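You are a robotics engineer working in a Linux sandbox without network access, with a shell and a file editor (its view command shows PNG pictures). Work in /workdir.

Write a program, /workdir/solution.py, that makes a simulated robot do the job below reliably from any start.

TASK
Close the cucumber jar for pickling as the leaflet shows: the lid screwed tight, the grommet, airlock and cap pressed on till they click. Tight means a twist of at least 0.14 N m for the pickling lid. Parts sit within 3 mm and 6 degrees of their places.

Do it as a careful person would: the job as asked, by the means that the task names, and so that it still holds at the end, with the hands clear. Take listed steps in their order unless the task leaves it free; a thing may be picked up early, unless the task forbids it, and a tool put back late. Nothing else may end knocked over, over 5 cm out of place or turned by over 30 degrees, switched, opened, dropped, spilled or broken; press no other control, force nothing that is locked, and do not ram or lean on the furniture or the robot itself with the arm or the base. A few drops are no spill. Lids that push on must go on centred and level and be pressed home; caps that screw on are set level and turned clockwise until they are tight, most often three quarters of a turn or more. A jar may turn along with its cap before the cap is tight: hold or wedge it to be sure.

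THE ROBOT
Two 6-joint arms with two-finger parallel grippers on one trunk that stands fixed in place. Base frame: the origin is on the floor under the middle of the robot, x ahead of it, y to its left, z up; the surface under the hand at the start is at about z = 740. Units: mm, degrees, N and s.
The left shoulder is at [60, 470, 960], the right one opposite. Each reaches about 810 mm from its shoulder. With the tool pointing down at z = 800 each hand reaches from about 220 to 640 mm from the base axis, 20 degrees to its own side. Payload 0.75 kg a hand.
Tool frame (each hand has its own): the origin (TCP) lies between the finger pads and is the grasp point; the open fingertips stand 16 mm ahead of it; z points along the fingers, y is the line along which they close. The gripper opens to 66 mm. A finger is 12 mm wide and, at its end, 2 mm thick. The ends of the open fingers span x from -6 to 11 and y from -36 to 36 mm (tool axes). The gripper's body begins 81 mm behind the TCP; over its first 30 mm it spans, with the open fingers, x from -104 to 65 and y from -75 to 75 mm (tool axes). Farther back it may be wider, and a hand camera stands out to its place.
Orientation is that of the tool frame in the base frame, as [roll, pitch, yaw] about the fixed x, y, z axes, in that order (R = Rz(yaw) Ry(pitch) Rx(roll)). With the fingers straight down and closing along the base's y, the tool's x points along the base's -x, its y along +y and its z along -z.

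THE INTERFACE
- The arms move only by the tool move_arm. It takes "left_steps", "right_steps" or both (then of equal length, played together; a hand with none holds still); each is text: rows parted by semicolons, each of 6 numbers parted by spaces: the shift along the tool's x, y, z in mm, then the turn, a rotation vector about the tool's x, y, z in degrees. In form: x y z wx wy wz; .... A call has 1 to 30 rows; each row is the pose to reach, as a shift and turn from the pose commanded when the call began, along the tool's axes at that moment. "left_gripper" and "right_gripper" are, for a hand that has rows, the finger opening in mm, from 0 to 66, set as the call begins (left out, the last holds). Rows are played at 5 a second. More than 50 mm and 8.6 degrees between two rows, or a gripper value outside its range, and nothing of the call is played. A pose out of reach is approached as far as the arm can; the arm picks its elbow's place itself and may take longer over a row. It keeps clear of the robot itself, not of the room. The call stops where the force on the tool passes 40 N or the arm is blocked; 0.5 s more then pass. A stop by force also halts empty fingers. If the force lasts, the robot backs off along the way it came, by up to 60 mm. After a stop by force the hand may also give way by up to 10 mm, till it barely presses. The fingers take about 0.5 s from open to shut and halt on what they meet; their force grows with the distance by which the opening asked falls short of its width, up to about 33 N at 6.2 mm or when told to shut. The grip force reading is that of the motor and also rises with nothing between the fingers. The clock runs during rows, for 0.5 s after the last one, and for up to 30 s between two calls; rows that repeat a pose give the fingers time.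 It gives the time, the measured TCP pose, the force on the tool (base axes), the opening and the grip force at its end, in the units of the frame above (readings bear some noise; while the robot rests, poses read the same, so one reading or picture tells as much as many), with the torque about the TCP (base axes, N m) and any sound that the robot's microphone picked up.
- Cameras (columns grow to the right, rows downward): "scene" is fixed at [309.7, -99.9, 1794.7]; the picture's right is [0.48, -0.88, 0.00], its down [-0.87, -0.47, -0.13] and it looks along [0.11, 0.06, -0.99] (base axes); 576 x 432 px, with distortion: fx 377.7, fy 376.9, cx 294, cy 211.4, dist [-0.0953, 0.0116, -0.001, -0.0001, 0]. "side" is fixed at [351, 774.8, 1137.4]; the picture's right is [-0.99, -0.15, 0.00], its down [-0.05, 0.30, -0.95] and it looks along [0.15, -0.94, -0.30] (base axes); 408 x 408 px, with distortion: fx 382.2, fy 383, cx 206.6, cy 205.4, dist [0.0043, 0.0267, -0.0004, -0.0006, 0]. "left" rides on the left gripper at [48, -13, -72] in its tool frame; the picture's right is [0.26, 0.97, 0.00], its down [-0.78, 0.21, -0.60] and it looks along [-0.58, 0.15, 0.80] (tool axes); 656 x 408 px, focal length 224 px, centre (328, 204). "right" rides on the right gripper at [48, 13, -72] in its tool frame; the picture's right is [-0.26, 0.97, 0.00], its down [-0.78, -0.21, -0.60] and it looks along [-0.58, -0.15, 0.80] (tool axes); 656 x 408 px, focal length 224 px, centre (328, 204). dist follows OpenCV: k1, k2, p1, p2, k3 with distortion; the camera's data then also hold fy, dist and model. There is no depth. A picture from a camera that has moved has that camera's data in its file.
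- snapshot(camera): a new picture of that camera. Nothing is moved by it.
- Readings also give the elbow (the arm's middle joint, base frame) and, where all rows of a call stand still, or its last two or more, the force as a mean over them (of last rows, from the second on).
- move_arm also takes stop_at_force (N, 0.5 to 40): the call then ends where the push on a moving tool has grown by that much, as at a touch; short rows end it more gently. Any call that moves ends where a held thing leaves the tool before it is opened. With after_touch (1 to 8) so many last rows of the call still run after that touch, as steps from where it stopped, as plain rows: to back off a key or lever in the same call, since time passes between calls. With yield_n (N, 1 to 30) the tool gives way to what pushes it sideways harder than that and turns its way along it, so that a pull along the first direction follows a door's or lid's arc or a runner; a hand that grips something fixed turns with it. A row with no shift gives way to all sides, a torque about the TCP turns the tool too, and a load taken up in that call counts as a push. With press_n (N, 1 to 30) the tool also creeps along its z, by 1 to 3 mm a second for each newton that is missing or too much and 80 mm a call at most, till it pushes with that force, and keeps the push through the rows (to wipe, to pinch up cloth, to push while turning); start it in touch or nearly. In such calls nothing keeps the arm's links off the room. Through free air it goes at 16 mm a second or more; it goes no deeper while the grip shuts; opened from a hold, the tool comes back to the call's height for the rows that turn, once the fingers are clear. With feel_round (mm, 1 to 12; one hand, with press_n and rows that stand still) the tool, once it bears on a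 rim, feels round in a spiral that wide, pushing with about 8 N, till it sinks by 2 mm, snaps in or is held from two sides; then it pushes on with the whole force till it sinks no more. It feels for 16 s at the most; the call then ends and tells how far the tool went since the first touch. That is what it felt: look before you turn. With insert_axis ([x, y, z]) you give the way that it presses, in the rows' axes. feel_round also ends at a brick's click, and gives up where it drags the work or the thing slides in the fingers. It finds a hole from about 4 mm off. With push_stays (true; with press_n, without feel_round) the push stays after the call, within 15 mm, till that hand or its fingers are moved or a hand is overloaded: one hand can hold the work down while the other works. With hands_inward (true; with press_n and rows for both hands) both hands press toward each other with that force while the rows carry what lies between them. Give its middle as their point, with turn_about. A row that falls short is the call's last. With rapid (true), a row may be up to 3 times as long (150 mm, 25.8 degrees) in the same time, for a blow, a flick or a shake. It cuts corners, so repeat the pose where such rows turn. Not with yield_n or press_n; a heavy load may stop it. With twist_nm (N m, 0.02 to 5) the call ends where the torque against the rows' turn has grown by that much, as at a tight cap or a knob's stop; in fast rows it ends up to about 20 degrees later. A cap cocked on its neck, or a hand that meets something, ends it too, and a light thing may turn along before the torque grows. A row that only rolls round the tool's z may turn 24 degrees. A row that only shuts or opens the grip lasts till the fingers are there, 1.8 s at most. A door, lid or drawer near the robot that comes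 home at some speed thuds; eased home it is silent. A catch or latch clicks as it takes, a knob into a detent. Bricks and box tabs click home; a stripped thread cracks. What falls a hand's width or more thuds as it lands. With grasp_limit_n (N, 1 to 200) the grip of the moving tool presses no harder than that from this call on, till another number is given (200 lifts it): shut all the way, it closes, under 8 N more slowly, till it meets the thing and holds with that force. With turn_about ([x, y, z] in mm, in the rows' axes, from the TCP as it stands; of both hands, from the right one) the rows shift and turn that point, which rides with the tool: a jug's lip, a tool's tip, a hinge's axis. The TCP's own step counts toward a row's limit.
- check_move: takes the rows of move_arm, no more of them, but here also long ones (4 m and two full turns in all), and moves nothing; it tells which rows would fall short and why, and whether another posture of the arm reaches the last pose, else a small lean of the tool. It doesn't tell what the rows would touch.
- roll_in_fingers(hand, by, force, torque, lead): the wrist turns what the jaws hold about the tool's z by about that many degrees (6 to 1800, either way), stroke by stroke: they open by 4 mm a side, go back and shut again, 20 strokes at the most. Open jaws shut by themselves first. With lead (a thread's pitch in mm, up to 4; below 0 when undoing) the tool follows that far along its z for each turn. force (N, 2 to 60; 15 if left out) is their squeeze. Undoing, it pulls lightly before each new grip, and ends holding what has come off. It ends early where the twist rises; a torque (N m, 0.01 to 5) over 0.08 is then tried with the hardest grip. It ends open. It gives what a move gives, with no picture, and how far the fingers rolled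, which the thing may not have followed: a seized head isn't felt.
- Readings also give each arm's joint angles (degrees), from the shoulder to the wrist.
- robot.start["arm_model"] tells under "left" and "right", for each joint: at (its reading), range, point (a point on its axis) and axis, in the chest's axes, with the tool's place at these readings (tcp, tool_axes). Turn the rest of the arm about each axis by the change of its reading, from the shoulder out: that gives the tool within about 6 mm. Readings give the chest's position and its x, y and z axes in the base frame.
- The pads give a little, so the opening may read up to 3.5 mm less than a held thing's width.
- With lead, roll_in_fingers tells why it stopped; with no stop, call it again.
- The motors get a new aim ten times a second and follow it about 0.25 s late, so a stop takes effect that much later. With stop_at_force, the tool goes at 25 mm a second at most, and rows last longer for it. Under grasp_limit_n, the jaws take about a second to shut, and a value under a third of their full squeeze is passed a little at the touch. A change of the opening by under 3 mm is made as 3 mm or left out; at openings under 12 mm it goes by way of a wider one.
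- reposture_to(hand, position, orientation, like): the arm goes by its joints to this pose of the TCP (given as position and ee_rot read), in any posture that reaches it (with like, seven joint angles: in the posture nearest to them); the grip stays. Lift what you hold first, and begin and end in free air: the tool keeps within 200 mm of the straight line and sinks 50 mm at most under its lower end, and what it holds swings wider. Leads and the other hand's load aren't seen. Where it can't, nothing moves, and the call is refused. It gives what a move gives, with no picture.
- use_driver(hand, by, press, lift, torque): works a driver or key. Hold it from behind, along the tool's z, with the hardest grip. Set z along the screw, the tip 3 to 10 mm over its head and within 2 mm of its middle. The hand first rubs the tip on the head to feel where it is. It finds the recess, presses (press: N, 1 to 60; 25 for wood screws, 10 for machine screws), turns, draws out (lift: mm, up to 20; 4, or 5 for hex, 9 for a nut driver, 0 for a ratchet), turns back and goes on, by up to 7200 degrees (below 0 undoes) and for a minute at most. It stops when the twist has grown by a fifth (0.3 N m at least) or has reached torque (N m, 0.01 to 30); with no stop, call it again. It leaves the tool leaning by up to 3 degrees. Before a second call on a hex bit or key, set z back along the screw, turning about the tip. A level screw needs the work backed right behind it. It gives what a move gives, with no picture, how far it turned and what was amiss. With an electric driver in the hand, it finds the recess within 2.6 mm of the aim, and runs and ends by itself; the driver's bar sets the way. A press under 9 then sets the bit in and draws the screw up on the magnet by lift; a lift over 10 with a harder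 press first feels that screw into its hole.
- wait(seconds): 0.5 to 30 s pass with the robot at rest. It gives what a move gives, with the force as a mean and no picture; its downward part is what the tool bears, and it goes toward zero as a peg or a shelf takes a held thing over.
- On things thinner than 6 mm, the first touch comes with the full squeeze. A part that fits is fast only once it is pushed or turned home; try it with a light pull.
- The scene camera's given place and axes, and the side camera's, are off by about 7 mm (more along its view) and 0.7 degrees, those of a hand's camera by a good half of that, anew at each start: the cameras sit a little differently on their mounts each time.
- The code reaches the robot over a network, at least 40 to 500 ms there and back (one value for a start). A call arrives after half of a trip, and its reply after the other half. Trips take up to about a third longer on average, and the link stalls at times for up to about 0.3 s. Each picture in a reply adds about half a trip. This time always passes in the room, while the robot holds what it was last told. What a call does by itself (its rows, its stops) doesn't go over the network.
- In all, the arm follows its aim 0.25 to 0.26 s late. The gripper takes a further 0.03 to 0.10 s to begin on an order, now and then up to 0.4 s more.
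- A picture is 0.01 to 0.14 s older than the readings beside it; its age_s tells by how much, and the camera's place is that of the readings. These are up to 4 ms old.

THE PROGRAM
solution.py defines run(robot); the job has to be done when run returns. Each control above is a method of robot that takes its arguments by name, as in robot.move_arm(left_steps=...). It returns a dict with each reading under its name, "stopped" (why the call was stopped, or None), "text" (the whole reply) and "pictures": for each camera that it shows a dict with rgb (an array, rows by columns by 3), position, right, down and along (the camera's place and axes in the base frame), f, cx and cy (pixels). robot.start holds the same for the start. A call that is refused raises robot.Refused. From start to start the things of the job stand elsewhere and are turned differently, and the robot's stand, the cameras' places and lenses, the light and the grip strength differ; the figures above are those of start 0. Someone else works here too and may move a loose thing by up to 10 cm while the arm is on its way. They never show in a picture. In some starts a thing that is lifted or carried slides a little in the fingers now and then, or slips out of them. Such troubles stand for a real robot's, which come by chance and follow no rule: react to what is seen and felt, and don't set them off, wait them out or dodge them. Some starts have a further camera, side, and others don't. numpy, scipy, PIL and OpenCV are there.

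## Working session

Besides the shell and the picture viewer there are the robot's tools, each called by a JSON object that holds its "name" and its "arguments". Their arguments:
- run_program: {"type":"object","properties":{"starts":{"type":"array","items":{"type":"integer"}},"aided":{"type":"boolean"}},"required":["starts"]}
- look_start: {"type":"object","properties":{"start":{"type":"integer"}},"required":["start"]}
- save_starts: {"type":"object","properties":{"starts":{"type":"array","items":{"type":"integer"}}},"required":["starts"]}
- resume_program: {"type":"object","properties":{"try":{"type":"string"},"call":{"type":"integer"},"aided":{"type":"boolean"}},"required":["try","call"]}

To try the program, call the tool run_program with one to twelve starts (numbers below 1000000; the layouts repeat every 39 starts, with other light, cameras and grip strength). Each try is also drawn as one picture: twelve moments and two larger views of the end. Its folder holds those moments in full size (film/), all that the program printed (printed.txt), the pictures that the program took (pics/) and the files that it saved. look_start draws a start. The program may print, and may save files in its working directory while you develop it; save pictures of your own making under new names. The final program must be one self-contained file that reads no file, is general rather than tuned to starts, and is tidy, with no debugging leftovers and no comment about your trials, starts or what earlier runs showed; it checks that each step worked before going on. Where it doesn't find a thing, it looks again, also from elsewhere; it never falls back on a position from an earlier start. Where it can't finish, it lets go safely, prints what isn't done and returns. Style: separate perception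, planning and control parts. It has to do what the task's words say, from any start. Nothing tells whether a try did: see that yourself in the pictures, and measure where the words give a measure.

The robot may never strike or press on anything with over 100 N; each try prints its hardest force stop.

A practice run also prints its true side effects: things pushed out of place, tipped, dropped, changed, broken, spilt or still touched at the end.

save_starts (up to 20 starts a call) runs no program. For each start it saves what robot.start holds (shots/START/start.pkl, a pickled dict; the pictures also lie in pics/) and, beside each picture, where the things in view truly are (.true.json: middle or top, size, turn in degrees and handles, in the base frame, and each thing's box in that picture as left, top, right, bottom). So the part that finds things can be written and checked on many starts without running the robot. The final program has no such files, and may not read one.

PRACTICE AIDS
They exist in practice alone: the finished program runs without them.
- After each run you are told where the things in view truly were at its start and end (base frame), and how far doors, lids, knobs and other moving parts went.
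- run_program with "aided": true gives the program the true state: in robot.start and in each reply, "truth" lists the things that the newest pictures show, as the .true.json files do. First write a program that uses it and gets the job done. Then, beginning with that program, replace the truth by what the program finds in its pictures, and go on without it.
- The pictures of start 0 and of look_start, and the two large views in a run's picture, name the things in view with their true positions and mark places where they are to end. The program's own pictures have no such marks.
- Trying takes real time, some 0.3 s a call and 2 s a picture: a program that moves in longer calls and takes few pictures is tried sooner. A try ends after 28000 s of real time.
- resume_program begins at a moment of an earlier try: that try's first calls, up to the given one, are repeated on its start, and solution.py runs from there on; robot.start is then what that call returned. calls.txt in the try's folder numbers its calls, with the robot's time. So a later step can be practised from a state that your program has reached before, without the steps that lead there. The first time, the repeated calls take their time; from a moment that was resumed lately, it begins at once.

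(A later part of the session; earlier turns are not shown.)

```bash
cd /workdir && wc -l dev/src/*.py && ls
```

```text
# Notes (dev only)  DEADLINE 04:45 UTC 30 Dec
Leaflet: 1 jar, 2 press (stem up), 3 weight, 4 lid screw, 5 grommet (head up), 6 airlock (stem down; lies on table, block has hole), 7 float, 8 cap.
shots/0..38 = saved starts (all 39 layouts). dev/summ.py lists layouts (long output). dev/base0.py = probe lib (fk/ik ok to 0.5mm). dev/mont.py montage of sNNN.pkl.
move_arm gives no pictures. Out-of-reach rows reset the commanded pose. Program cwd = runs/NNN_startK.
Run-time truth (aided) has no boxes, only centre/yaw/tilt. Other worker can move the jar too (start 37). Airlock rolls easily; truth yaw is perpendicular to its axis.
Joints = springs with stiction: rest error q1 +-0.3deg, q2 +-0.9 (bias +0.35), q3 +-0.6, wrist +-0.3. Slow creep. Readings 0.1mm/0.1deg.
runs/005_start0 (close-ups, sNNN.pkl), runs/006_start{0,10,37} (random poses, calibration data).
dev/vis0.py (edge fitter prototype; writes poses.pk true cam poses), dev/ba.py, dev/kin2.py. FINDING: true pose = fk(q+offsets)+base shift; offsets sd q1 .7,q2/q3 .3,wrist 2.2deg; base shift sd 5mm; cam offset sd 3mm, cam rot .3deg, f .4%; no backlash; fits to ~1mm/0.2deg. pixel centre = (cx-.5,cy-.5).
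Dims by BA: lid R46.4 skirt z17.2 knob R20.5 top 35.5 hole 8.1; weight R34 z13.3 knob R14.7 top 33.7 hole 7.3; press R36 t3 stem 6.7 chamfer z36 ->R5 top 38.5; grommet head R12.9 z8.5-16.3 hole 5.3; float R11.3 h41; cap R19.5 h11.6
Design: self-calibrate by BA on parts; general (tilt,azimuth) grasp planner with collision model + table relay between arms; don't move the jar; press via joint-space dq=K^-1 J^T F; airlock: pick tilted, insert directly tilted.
runs/008_start0: s0-4 finger openings 66,50,34,18,0; s5-9 side views lid,weight,grommet,press,airlock; s10-19 gripper; s20-22 jar; s23 airlock. Stiffness Nm/rad ~ q1 86,q2 265,q3 120-150,q5 100 (dev/stiff.py). Plain Cartesian push gives 40-100% lateral force. Wrist singular near tilt 45 at table height (use |q4|<=90 branch).
   121 dev/src/10_geometry.py
   110 dev/src/15_parts.py
   515 dev/src/20_perception.py
   168 dev/src/25_world.py
   376 dev/src/30_planning.py
   193 dev/src/40_control.py
   327 dev/src/45_skills.py
   340 dev/src/50_job.py
  2150 total
dev
fits
pics
runs
shots
solution.py
start0
v
```

```bash
cd /workdir && cat dev/src/50_job.py
```

```text
# =============================================================================================
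# The job
# =============================================================================================

@dataclass(frozen=True)
class Seat:
    """Heights of a part's underside over the table: where it enters, is let go and ends."""
    entry: float
    rest: float
    home: float
    clicks: int = 0            # how many fits have snapped in once this part is in place

    @property
    def gate(self):
        return self.entry - self.rest

    @property
    def rise(self):
        return self.gate + 22


SEATS = {PRESS: Seat(165, 122, 122), WEIGHT: Seat(165, 125.5, 125.5), LID: Seat(165, 159, 151.5),
         GROMMET: Seat(186.5, 180.5, 179, 1), AIRLOCK: Seat(196, 177, 176, 2),
         FLOAT: Seat(268, 241, 210, 2), CAP: Seat(268, 261, 260, 3)}
# Shifts of the aim for each try at an opening that a part has missed.
AIMS = np.array([[0, 0, 0], [0, 0, 0], [1.5, 0, 0], [-1.5, 0, 0], [0, 1.5, 0], [0, -1.5, 0]])
PUSHES = (9, 12, 15, 18, 21, 24, 27, 30, 33, 36, 40)
THREAD_PITCH = 6.0
TIGHT = 0.14
ATTEMPTS = 6


class Job(Skills):
    """The leaflet's steps, each one checked and, if need be, done again."""

    def goal(self, shape):
        """The pose in which a part is to be let go."""
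        things = self.world.things
        centre = things[LID if LID in self.world.stack else JAR].foot
        if shape is WEIGHT:
            stray = (things[PRESS].foot - centre) * LEVEL
            centre = centre + unit(stray) * max(level_length(stray) - 1, 0)
        return Thing(shape, centre * LEVEL + (TABLE_Z + SEATS[shape].rest) * UP)

    def on_table(self, shape):
        return shape in self.world.things and self.world.things[shape].foot[2] < TABLE_Z + 100

    def fetch(self, shape):
        """Gets a part into a hand that can put it in its place, by way of the table if need be."""
        rise = SEATS[shape].rise
        if self.hold and self.planner.headed(self.hold, self.goal(shape), rise).cost > 30:
            self.put_aside()
        for _ in range(5):
            if self.hold:
                return
            goal = self.goal(shape)
            stance, rest = self.planner.first_leg(self.world.things[shape], goal, rise)
            self.pick(stance)
            if rest is not goal:
                self.set_down(rest)
        raise Trouble(f"the {shape.name} does not get to the jar")

    def aimed(self, shape):
        """The stance for the part in hand at its goal."""
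        stance = self.planner.headed(self.hold, self.goal(shape), SEATS[shape].rise)
        if not np.isfinite(stance.cost):
            raise Trouble(f"the {shape.name} is held in a way that does not reach the jar")
        return stance

    def approach(self, shape):
        """Carries the part in hand to a little over its opening, looking at the jar on the way."""
        rise, stance = SEATS[shape].rise, self.aimed(shape)
        over = self.planner.joints(stance, self.goal(shape), rise)
        view = self.look(self.world.things[self.world.anchor], stance.side, over)
        self.watch_load(view)
        if not self.track(view):
            self.find_jar()
        stance = self.aimed(shape)
        self.go(stance.side, self.planner.joints(stance, self.goal(shape), rise))
        return stance

    def lower(self, stance, goal):
        """Lowers the part in hand toward its goal; tells whether it got there."""
        shape, foot = goal.shape, stance.held.foot
        lowest = {GROMMET: -1.0, FLOAT: 1.5}.get(shape, -5.0)
        bears = self.feel_down(stance, goal, foot, lowest, [SEATS[shape].gate])
        if bears:
            self.body.relax(stance.side)
        self.watch_load(self.view(stance.side))
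        height = self.offset(replace(stance, held=self.load), goal, self.load.foot)[2]
        if height < -3.5 and not bears and shape is not GROMMET:
            raise Trouble(f"nothing bears the {shape.name} where the jar was")
        return height < 3.5

    def insert(self, shape):
        """Puts the part in hand in its place and lets it go."""
        seat, stance = SEATS[shape], self.approach(shape)
        for aim in AIMS:
            self.slide(stance, self.goal(shape), seat.gate + 6)
            view = self.view(stance.side)
            self.watch_load(view)
            seen = [self.track(view, 1.5, each) for each in (LID, AIRLOCK)
                    if each in self.world.stack]
            if False in seen and not any(seen):
                raise Trouble(f"the jar does not show under the {shape.name}")
            stance, goal = replace(stance, held=self.load), self.goal(shape).moved(aim)
            if self.lower(stance, goal):
                break
        else:
            raise Trouble(f"the {shape.name} does not go in")
        if shape is AIRLOCK:
            self.shove(shape, stance.held.foot, [push for push in PUSHES if push <= 30])
        self.leave(stance, goal)

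    def leave(self, stance, goal):
        """Lets go of a part at its goal; one that has play there is centred first."""
        seat, foot = SEATS[goal.shape], stance.held.foot
        if goal.shape in (PRESS, WEIGHT, FLOAT):
            self.centre(stance, goal, foot, self.offset(stance, goal, foot)[2] + 1)
        thing = goal.moved(self.offset(stance, goal, foot) * LEVEL)
        self.world.stack.append(goal.shape)
        self.let_go(stance, thing, seat.rise + 10)
        if goal.shape is FLOAT:
            self.world.put(thing.moved((seat.home - seat.rest) * UP))

    def stray(self, shape):
        """Looks at a part in the jar from above; tells how far it is off the jar's middle."""
        world = self.world
        view = self.look(world.things[JAR], opening=WIDE_OPEN, slant=STEEP)
        for each in (shape, JAR):
            fit = world.fit(view, world.things[each], spread_of(2, 0.7))
            if fit and fit.good:
                world.put(fit.thing)
            elif each is shape:
                raise Trouble(f"the {shape.name} does not show in the jar")
        return level_length(world.things[shape].foot - world.things[JAR].foot)

    def centre_in_jar(self, shape):
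        """Takes the press or the weight again and shifts it until it is in the jar's middle."""
        for allowed in (1.4, 1.8, 2.2):
            if self.stray(shape) < allowed:
                return
            thing, seat = self.world.things[shape], SEATS[shape]
            stances = [stance.charged(3 * (stance.side != self.working))
                       for stance in self.planner.stances(thing, GRIPS[shape], seat.rise)]
            stance = stances[np.argmin(costs_of(stances))]
            self.go(stance.side, self.planner.joints(stance, thing, seat.rise), stance.grip.opening)
            self.slide(stance, thing, 7)
            self.grasp(stance, thing)
            self.world.stack.remove(shape)
            goal = Thing(shape, self.world.things[JAR].foot * LEVEL + thing.foot[2] * UP)
            self.leave(self.hold, goal)
        if self.stray(shape) > 3:
            raise Trouble(f"the {shape.name} stays off the jar's middle")

    def swing(self, stance, lid, angle, push, step, **options):
        """Turns the lid clockwise while pushing on it; tells how far it got and if it stopped."""
        angles = np.linspace(0, angle, int(np.ceil(angle / step)) + 1)[1:]
        path = self.planner.joints(replace(stance, heading=stance.heading - angles), lid,
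                                   -angles * THREAD_PITCH / 360)
        before = self.tool()[1]
        stopped = self.body.bear(stance.side, path, push, stance.pinch, **options)
        return rotvec_of(before @ self.tool()[1].T)[2], stopped

    def screw(self):
        """Screws the lid tight, stroke by stroke; the push on it keeps the jar from turning."""
        world, seat = self.world, SEATS[LID]
        stance, span = self.planner.stroke(world.things[LID], self.working)
        side, opening = stance.side, stance.grip.opening
        self.go(side, self.planner.joints(stance, world.things[LID], 22), opening)
        for _ in range(int(900 / span) + 3):
            if not self.track(self.view(side)):
                raise Trouble("the lid is not where it was")
            lid = world.things[LID]
            self.slide(stance, lid, 5)
            self.close_on(stance, lid)
            angle, stopped = self.swing(stance, lid, max(span - 12, 25), 6, 7.5, twist_nm=TIGHT)
            lid = lid.moved(-angle * THREAD_PITCH / 360 * UP)
            turned, tight = replace(stance, heading=stance.heading - angle), False
            if stopped or self.arm.torque[2] > 1.5 * TIGHT:
                angle, _ = self.swing(turned, lid, 12, 14, 3)
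                turned = replace(turned, heading=turned.heading - angle)
                tight = self.arm.torque[2] > TIGHT + 0.12
            self.body.relax(side)
            self.body.grip(side, opening)
            world.put(lid)
            if tight:
                self.slide(turned, lid, 25)
                if lid.foot[2] > TABLE_Z + seat.home + 3.5:
                    raise Trouble("the lid jams before it is down")
                return
            headings = np.linspace(turned.heading, stance.heading, int(span / 10) + 1)
            back = self.planner.joints(replace(stance, heading=headings), lid, 20)
            self.body.travel({side: [self.planner.joints(turned, lid, 8), *back]})
        raise Trouble("the lid does not get tight")

    def shove(self, shape, point, pushes):
        """Pushes straight down, harder each time, until the part is heard to snap in."""
        q = self.arm.q
        for push in pushes:
            if self.body.clicks >= SEATS[shape].clicks:
                break
            if self.body.bear(self.working, [q] * 3, push, point):
                break
        self.body.relax(self.working)

    def press_home(self, shape):
        """Presses on a part with the fingertips until it clicks."""
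        stance = self.planner.pressing(self.world.things[shape], self.working)
        over = self.planner.joints(stance, self.world.things[shape], 25)
        if stance.side != self.working:
            self.track(self.look(self.world.things[LID], stance.side, over))
        thing = self.world.things[shape]
        self.go(stance.side, self.planner.joints(stance, thing, 25), stance.grip.opening)
        self.slide(stance, thing, 8)
        if not self.feel_down(stance, thing, stance.pinch, -7.0, [1.0]):
            raise Trouble(f"the fingertips do not meet the {shape.name}")
        self.shove(shape, stance.pinch, PUSHES)
        self.slide(stance, thing, 35)
        if self.body.clicks < SEATS[shape].clicks:
            raise Trouble(f"the {shape.name} did not click")

    def inspect(self, shape):
        """Looks whether a part sits upright on the jar's axis, at about its height."""
        world, seat = self.world, SEATS[shape]
        view = self.look(world.things[shape], opening=50, slant=STEEP if shape is FLOAT else 30)
        if shape is not LID:
            self.track(view, 2)
        known = world.things[shape]
        guess = Thing(shape, world.things[LID].foot * LEVEL + known.foot[2] * UP)
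        play = {LID: 3.0, FLOAT: 1.5}.get(shape, 0.7)
        fit = world.fit(view, guess, spread_of(play, 2, 2))
        if not (fit and fit.good):
            raise Trouble(f"the {shape.name} does not show in its place")
        height = fit.thing.foot[2] - TABLE_Z
        highest = seat.home if shape is FLOAT else seat.rest
        if not seat.home - 4 < height < highest + 4 or angle_between(fit.thing.axis, UP) > 5:
            raise Trouble(f"the {shape.name} sits askew")
        if shape is LID:
            world.move_stack(Thing(LID, fit.thing.foot))
        else:
            world.put(guess)

    def fasten(self, shape):
        """Does what the leaflet asks once a part is in its place, and checks the outcome."""
        if shape in (PRESS, WEIGHT):
            self.centre_in_jar(shape)
            return
        self.inspect(shape)
        if shape is LID:
            self.screw()
        elif self.body.clicks < SEATS[shape].clicks:
            self.press_home(AIRLOCK if shape is FLOAT else shape)
        else:
            return
        self.inspect(shape)

    def locate(self, shape):
        """Finds a part that is not held: on the jar, where it last lay, or anywhere else."""
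        world, seat = self.world, SEATS[shape]
        if shape in world.stack:
            world.stack.remove(shape)
        if self.on_table(shape):
            if not self.measure(shape, self.look_down(world.things[shape])):
                world.remove(shape)
                world.put(self.sweep(table_poses(shape)))
            return
        heights = (seat.home, seat.rest, seat.entry)
        guesses = [Thing(shape, self.goal(shape).foot * LEVEL + (TABLE_Z + height) * UP)
                   for height in heights]
        world.put(guesses[-1])
        view = self.look_down(guesses[0])
        world.remove(shape)
        self.track(view)
        fits = [fit_outline(view, guess, spread_of(level, 2, lean))
                for guess, (level, lean) in product(guesses, ((1.5, 1.5), (6, 7)))]
        fit = max(fits, key=lambda fit: fit.good + fit.support)
        if not fit.good:
            world.put(self.sweep(table_poses(shape, fallen=True)))
            return
        world.put(fit.thing)
        if fit.thing.foot[2] < TABLE_Z + seat.rest + 3.5 and angle_between(fit.thing.axis, UP) < 5:
            world.stack.append(shape)

    def recover(self, shape):
        """Backs off after trouble and finds out where the jar and the part are now."""
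        if self.working:
            self.back_off()
        with suppress(Trouble):
            self.feel()
        if not self.on_table(shape):
            self.find_jar()
        if not self.hold:
            self.locate(shape)

    def place(self, shape):
        """One step of the leaflet, taken up again from how things are after any trouble."""
        self.planner.shunned = []
        for attempt in range(ATTEMPTS):
            try:
                if attempt:
                    self.recover(shape)
                if shape not in self.world.stack:
                    self.fetch(shape)
                    self.insert(shape)
                self.fasten(shape)
                return
            except Trouble as trouble:
                print(f"{shape.name}: {trouble}")
                if self.working:
                    self.planner.shunned.append((self.working, self.arm.q))
        raise Trouble(f"the {shape.name} is not in place after {ATTEMPTS} attempts")

    def take_stock(self):
        """Finds the jar and the parts, looking again for any that the first look has missed."""
        self.survey()
        for shape in (JAR,) + PARTS:
            if shape not in self.world.things:
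                self.world.put(self.sweep(table_poses(shape)))
        with suppress(Trouble):
            self.find_jar()

    def withdraw(self):
        """Sets down whatever is held and takes the hands clear."""
        for action in (self.back_off, self.put_aside, self.park):
            with suppress(Trouble):
                if self.working and (self.hold or action != self.put_aside):
                    action()


def run(robot):
    job, undone = Job(robot), list(PARTS)
    try:
        job.take_stock()
        while undone:
            job.place(undone[0])
            print(f"{undone.pop(0).name}: in place")
    except (Trouble, robot.Refused) as trouble:
        print(f"Stopped: {trouble}. Not done: {', '.join(shape.name for shape in undone)}.")
    job.withdraw()
```

```bash
cd /workdir && cat dev/src/45_skills.py
```

```text
# Poses of the left hand for looking round: TCP, heading, tilt and sideways lean.
SURVEY = (((260, 200, 1060), 0, -5, 0), ((430, 190, 1050), 25, -12, -14),
          ((440, 300, 1040), 10, -6, 14), ((380, 400, 1050), 85, 12, 10),
          ((290, 300, 1070), 55, -15, -14))
PARKED = ((300, 540, 1110), 10, 0, 0)
STEEP = 3.0                    # the slant of a look from straight above


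def posture(side, tcp, heading, tilt, lean, lift=0.0):
    s = SIDES[side]
    axes = hand_axes(s * heading, tilt) @ about(0, s * lean)
    return arm_joints(side, np.array(tcp) * [1.0, -s, 1.0] + lift * UP, axes)


def table_poses(shape, fallen=False):
    """The ways in which a part may rest on the table, at the origin."""
    if shape is AIRLOCK:
        axes = level_axes(24)[:12] + [-UP] * fallen
    elif shape in (GROMMET, FLOAT, CAP) and fallen:
        axes = [UP, -UP] + level_axes(12, lying_lean(shape)) * (shape is not CAP)
    else:
        axes = [UP]
    return [resting(shape, axis=axis) for axis in axes]


class Skills:
    """Looking, carrying and feeling, with one arm at a time while the other one is parked."""

    def __init__(self, robot):
        self.body, self.world = Body(robot), World()
        self.planner, self.rig = Planner(self.world), self.world.rig
        self.views = {}            # the newest view of each camera
        self.working = None        # the arm that is not parked
        self.hold = None           # the stance in which a part is held

    # ---- Moving

    @property
    def arm(self):
        return self.body.arms[self.working]

    def load_of(self, side):
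        """The part in a hand, in its tool frame."""
        return self.hold.held if self.hold and self.hold.side == side else None

    @property
    def load(self):
        return self.load_of(self.working)

    def tool(self):
        return self.rig.tool(self.working, self.arm.q)

    def feel(self):
        """Checks after a move that the load is still held and that the arm has met nothing."""
        if self.hold and self.body.arms[self.hold.side].opening < self.hold.grip.radius:
            shape, self.hold = self.hold.held.shape, None
            raise Trouble(f"the {shape.name} has slipped out of the fingers")
        if self.body.leaning:
            raise Trouble("the arm has touched something")

    def go(self, side, q, opening=None):
        """Moves an arm on a clear way to these joint angles; an empty hand takes this opening."""
        if side != self.working:
            self.park()
        self.working = side
        opening = None if self.load else opening
        width = max(opening or 0, self.arm.opening)
        self.body.travel({side: self.planner.route(side, self.arm.q, q, width, self.load)}, opening)
        self.feel()

    def park(self):
        if self.working:
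            self.go(self.working, posture(self.working, *PARKED))
        self.working = None

    def slide(self, stance, thing, end):
        """Moves the tool straight up or down to a height over its stance on a thing."""
        start = self.offset(stance, thing, stance.pinch)[2]
        rises = np.linspace(start, end, int(abs(end - start) / 20) + 2)[1:]
        self.body.travel({stance.side: self.planner.joints(stance, thing, rises)})
        self.feel()

    def back_off(self):
        """Takes the working hand up and away from whatever it is at, empty fingers opened."""
        self.body.relax(self.working)
        if not self.load and self.arm.squeeze > 1.5:
            self.body.grip(self.working, min(self.arm.opening + 12, WIDE_OPEN))
        tcp, axes = self.tool()
        for way in (UP, -axes[:, 2]):
            path = self.rig.joints(self.working, tcp + np.outer([20, 40, 60], way), axes)
            if np.isfinite(awkwardness(path)).all() and np.abs(path - self.arm.q).max() < 40:
                self.body.travel({self.working: path})
                return

    def offset(self, stance, thing, point):
        """How far a point of the tool is from where the stance on the thing has it."""
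        return -self.body.miss(stance.side, self.planner.joints(stance, thing), point)

    def step(self, stance, thing, point, height, **options):
        """One short move of a point of the tool toward a height over its place."""
        self.body.nudge(stance.side, self.planner.joints(stance, thing, height), point, **options)
        self.feel()
        return self.offset(stance, thing, point)

    def centre(self, stance, thing, point, height):
        for _ in range(8):
            if level_length(self.offset(stance, thing, point)) < 0.7:
                return
            self.step(stance, thing, point, height)

    def feel_down(self, stance, thing, point, lowest, gates=()):
        """Lowers a point of the tool toward its place; tells whether it came to bear on something.

        It is centred anew just over each of the heights in gates.
        """
        offset, free, patience = self.offset(stance, thing, point), self.arm.force[2], 6
        for _ in range(40):
            height = offset[2]
            if height < lowest:
                break
            gate = max([gate for gate in gates if gate < height - 1], default=None)
            gap = height - (gate or 0)
            if gate and gap < 6 and level_length(offset) > 1 and patience:
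                stride, patience = 0.4, patience - 1
            else:
                stride = np.clip(gap - 4.5, 3.5, 12)
            offset = self.step(stance, thing, point, max(height - stride, lowest - 1.5))
            stuck = height - offset[2] < 0.5 * stride
            if self.arm.force[2] > max(free, 1) + (2.5 if stuck else 6):
                return True
            if not stuck or stride < 1:
                free = max(free, self.arm.force[2])
        return False

    # ---- Looking

    def view(self, camera):
        self.views[camera] = self.rig.aim(self.body.picture(camera))
        return self.views[camera]

    def survey(self):
        """Looks round with both hands, calibrates the arms and finds what is on the table."""
        views = []
        for lift in (0.0, 50.0):
            for pose in SURVEY + (PARKED,):
                self.body.travel({side: [posture(side, *pose, lift)] for side in SIDES})
                views += map(self.body.picture, ["scene"] if pose is PARKED else SIDES)
            if self.world.calibrate(views):
                break
        else:
            raise Trouble("too few parts are in sight to calibrate the cameras")
        self.views = {view.camera: view for view in views}
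        for shape in (JAR, BLOCK) + PARTS:
            if shape not in self.world.things:
                if thing := self.world.search(table_poses(shape), views):
                    self.world.put(thing)
        self.world.leaflet = find_leaflet(self.views["scene"], self.world.others())

    def sweep(self, poses):
        """Looks for a part in one of these poses from more and more places, until it is found."""
        views = []
        sides = [side for side in SIDES if not self.load_of(side)]
        for side in sorted(sides, key=lambda side: side != self.working):
            for pose in SURVEY:
                options = np.array([posture(side, *pose, lift) for lift in (0.0, 40.0, 80.0)])
                options = options[np.isfinite(awkwardness(options))]
                options = options[self.planner.clearance(side, options, WIDE_OPEN) > 25]
                if len(options):
                    self.go(side, options[0], WIDE_OPEN)
                    views.append(self.view(side))
                if len(views) > 1 and (thing := self.world.search(poses, views)):
                    return thing
        self.park()
        if thing := self.world.search(poses, [self.view("scene")] + views):
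            return thing
        raise Trouble(f"the {poses[0].shape.name} is nowhere to be seen")

    def look(self, thing, side=None, q=None, opening=None, slant=35.0):
        """A view of a thing from a hand near these joint angles, or near where it is."""
        side, q = side or self.working, self.arm.q if q is None else q
        load = self.load_of(side)
        width = self.body.arms[side].opening if load or not opening else opening
        self.go(side, self.planner.outlook(self.views[side], q, thing, width, load, slant), opening)
        return self.view(side)

    def look_down(self, thing):
        """A view of a thing from straight above, from an empty hand if one gets there."""
        top = max(other.hull()[..., 2].max() for other in [thing, *self.world.others()]
                  if level_length(other.middle - thing.middle) < 60)
        options = []
        for side in SIDES:
            load = self.load_of(side)
            height = top + 70 + (load.shape.height / 2 if load else 0)
            cost, q = self.planner.over(side, thing.middle * LEVEL + height * UP, load)
            options.append((cost + 3 * (side != self.working) + 15 * bool(load), side, q))
        cost, side, q = min(options, key=lambda option: option[0])
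        if not np.isfinite(cost):
            raise Trouble(f"neither hand gets over the {thing.shape.name}")
        return self.look(thing, side, q, WIDE_OPEN, STEEP)

    def measure(self, shape, view):
        """Finds a part on the table anew in a close view, which also refines the calibration."""
        world, known = self.world, self.world.things[shape]
        fits = world.fit_either_way([view], known, spread_of(4, 1, 0, 4 * known.lying), 0.15)
        if not (fits and (fit := fits[0]).good):
            return False
        if np.linalg.norm(fit.thing.foot - known.foot) > 3:
            world.put(fit.thing)
        world.sight(view, list(world.marks), 1.5)
        world.adjust([view])
        known = world.things[shape] if shape in world.marks else fit.thing
        fit = world.fit(view, known, spread_of(2, 0.5, 0, 2 * known.lying))
        if fit and fit.good:
            world.things[shape] = fit.thing
        return True

    def track(self, view, doubt=3.0, shape=None):
        """Finds the jar anew in a view, by its anchor or this part.

        Tells whether that was seen, or gives None where too much of it is hidden to tell.
        """
        known = self.world.things[shape or self.world.anchor]
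        fit = self.world.fit(view, known, spread_of(doubt, 0.7), self.load)
        if not fit or fit.visible < 0.4:
            return None
        if not fit.good:
            return False
        hazy = known.shape is JAR and self.load
        if not hazy or level_length(fit.thing.foot - known.foot) > 4:
            self.world.move_stack(fit.thing)
        return True

    def find_jar(self):
        """Looks at the jar from above, after searching the table for it if it has been moved."""
        world = self.world
        if self.track(self.look_down(world.things[world.anchor]), 4):
            return
        shape = LID if LID in world.stack else JAR
        height = world.things[LID].foot[2] if shape is LID else TABLE_Z
        world.move_stack(self.sweep([Thing(shape, height * UP)]))
        if not self.track(self.look_down(world.things[world.anchor]), 5):
            raise Trouble("the jar does not show from above")

    def watch_load(self, view):
        """Looks at the part in hand and takes note if it has slid between the fingers."""
        tcp, axes = self.tool()
        expected = self.load.carried(tcp, axes)

        def fitted(doubt):
            spread = np.diag([doubt, 0.3, doubt, 0.5, 1.5 * doubt, 0.5])
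            return fit_outline(view, expected, spread @ block_diag(axes.T, axes.T))

        still = fitted(0.4)
        if still.support > 0.88:
            return
        moved = max(fitted(2.0), fitted(6.0), key=Fit.merit)
        squashed = max(2 * self.hold.grip.radius - self.arm.opening - 1, 0)
        slid = (np.linalg.norm(moved.thing.foot - expected.foot) > 2 + squashed
                or angle_between(moved.thing.axis, expected.axis) > 3 + squashed)
        if slid and moved.good and moved.support > max(0.72, still.support + 0.1):
            self.hold = replace(self.hold, held=moved.thing.seen_from(tcp, axes))

    # ---- Handling

    def close_on(self, stance, thing):
        grip = stance.grip
        for _ in range(5):
            offset = self.step(stance, thing, stance.pinch, 0.0, height_weight=1.5)
            if np.linalg.norm(offset) < 1.5:
                break
        if np.linalg.norm(offset) > 5:
            raise Trouble(f"the fingers do not get round the {thing.shape.name}")
        self.body.grip(stance.side, 0, 4 if grip.force > 8 else 9, grasp_limit_n=grip.force)
        if not -7 < self.arm.opening - 2 * grip.radius < 2.5:
            raise Trouble(f"the fingers did not close on the {thing.shape.name}")

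    def grasp(self, stance, thing):
        """Shuts the fingers on a part, which then counts as held and centred between them."""
        self.close_on(stance, thing)
        held, height = thing.seen_from(*self.tool()), stance.grip.height
        axis = unit(held.axis * [1, 0, 1])
        held = Thing(thing.shape, held.at(height) * [1, 0, 1] - height * axis, axis)
        self.hold = replace(stance, held=held)
        self.world.remove(thing.shape)

    def pick(self, stance):
        """Takes a part from where it lies and lifts it."""
        shape, side, world = stance.held.shape, stance.side, self.world
        known = world.things[shape]
        view = self.look(known, side, self.planner.joints(stance, known, HOVER), stance.grip.opening)
        seen, thing = self.measure(shape, view), world.things[shape]
        if (not seen or level_length(thing.middle - known.middle) > 20
                or angle_between(thing.axis, known.axis) > 20):
            raise Trouble(f"the {shape.name} is not where it was")
        hover = self.planner.joints(stance, thing, HOVER)
        if not np.abs(hover - self.arm.q).max() < 2:
            self.go(side, hover)
        self.slide(stance, thing, 7)
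        fit = world.fit(self.view(side), thing, spread_of(1.5, 0.7, 0, 1.5 * thing.lying))
        if not (fit and fit.good):
            raise Trouble(f"the {shape.name} is not between the fingers")
        self.grasp(stance, fit.thing)
        self.slide(stance, fit.thing, HOVER)
        self.watch_load(self.view(side))

    def let_go(self, stance, thing, rise):
        """Opens the fingers from a part that rests in this pose, and takes the hand up."""
        self.hold = None
        self.body.grip(stance.side, stance.grip.opening)
        self.world.put(thing)
        self.slide(stance, thing, rise)

    def set_down(self, rest):
        stance = self.planner.headed(self.hold, rest)
        if not np.isfinite(stance.cost):
            raise Trouble(f"the {rest.shape.name} cannot be set down there")
        self.go(stance.side, self.planner.joints(stance, rest, HOVER))
        self.slide(stance, rest, 6)
        self.feel_down(stance, rest, stance.pinch, -5.0)
        self.body.relax(stance.side)
        self.let_go(stance, rest.moved(self.offset(stance, rest, stance.pinch) * LEVEL), HOVER)

    def put_aside(self):
        """Sets the part in hand down wherever that is easiest."""
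        rests = self.planner.rests(self.hold.held.shape, lying=True)
        self.set_down(min(rests, key=lambda rest: self.planner.headed(self.hold, rest).cost
                          + 50 * rest.lying))
```

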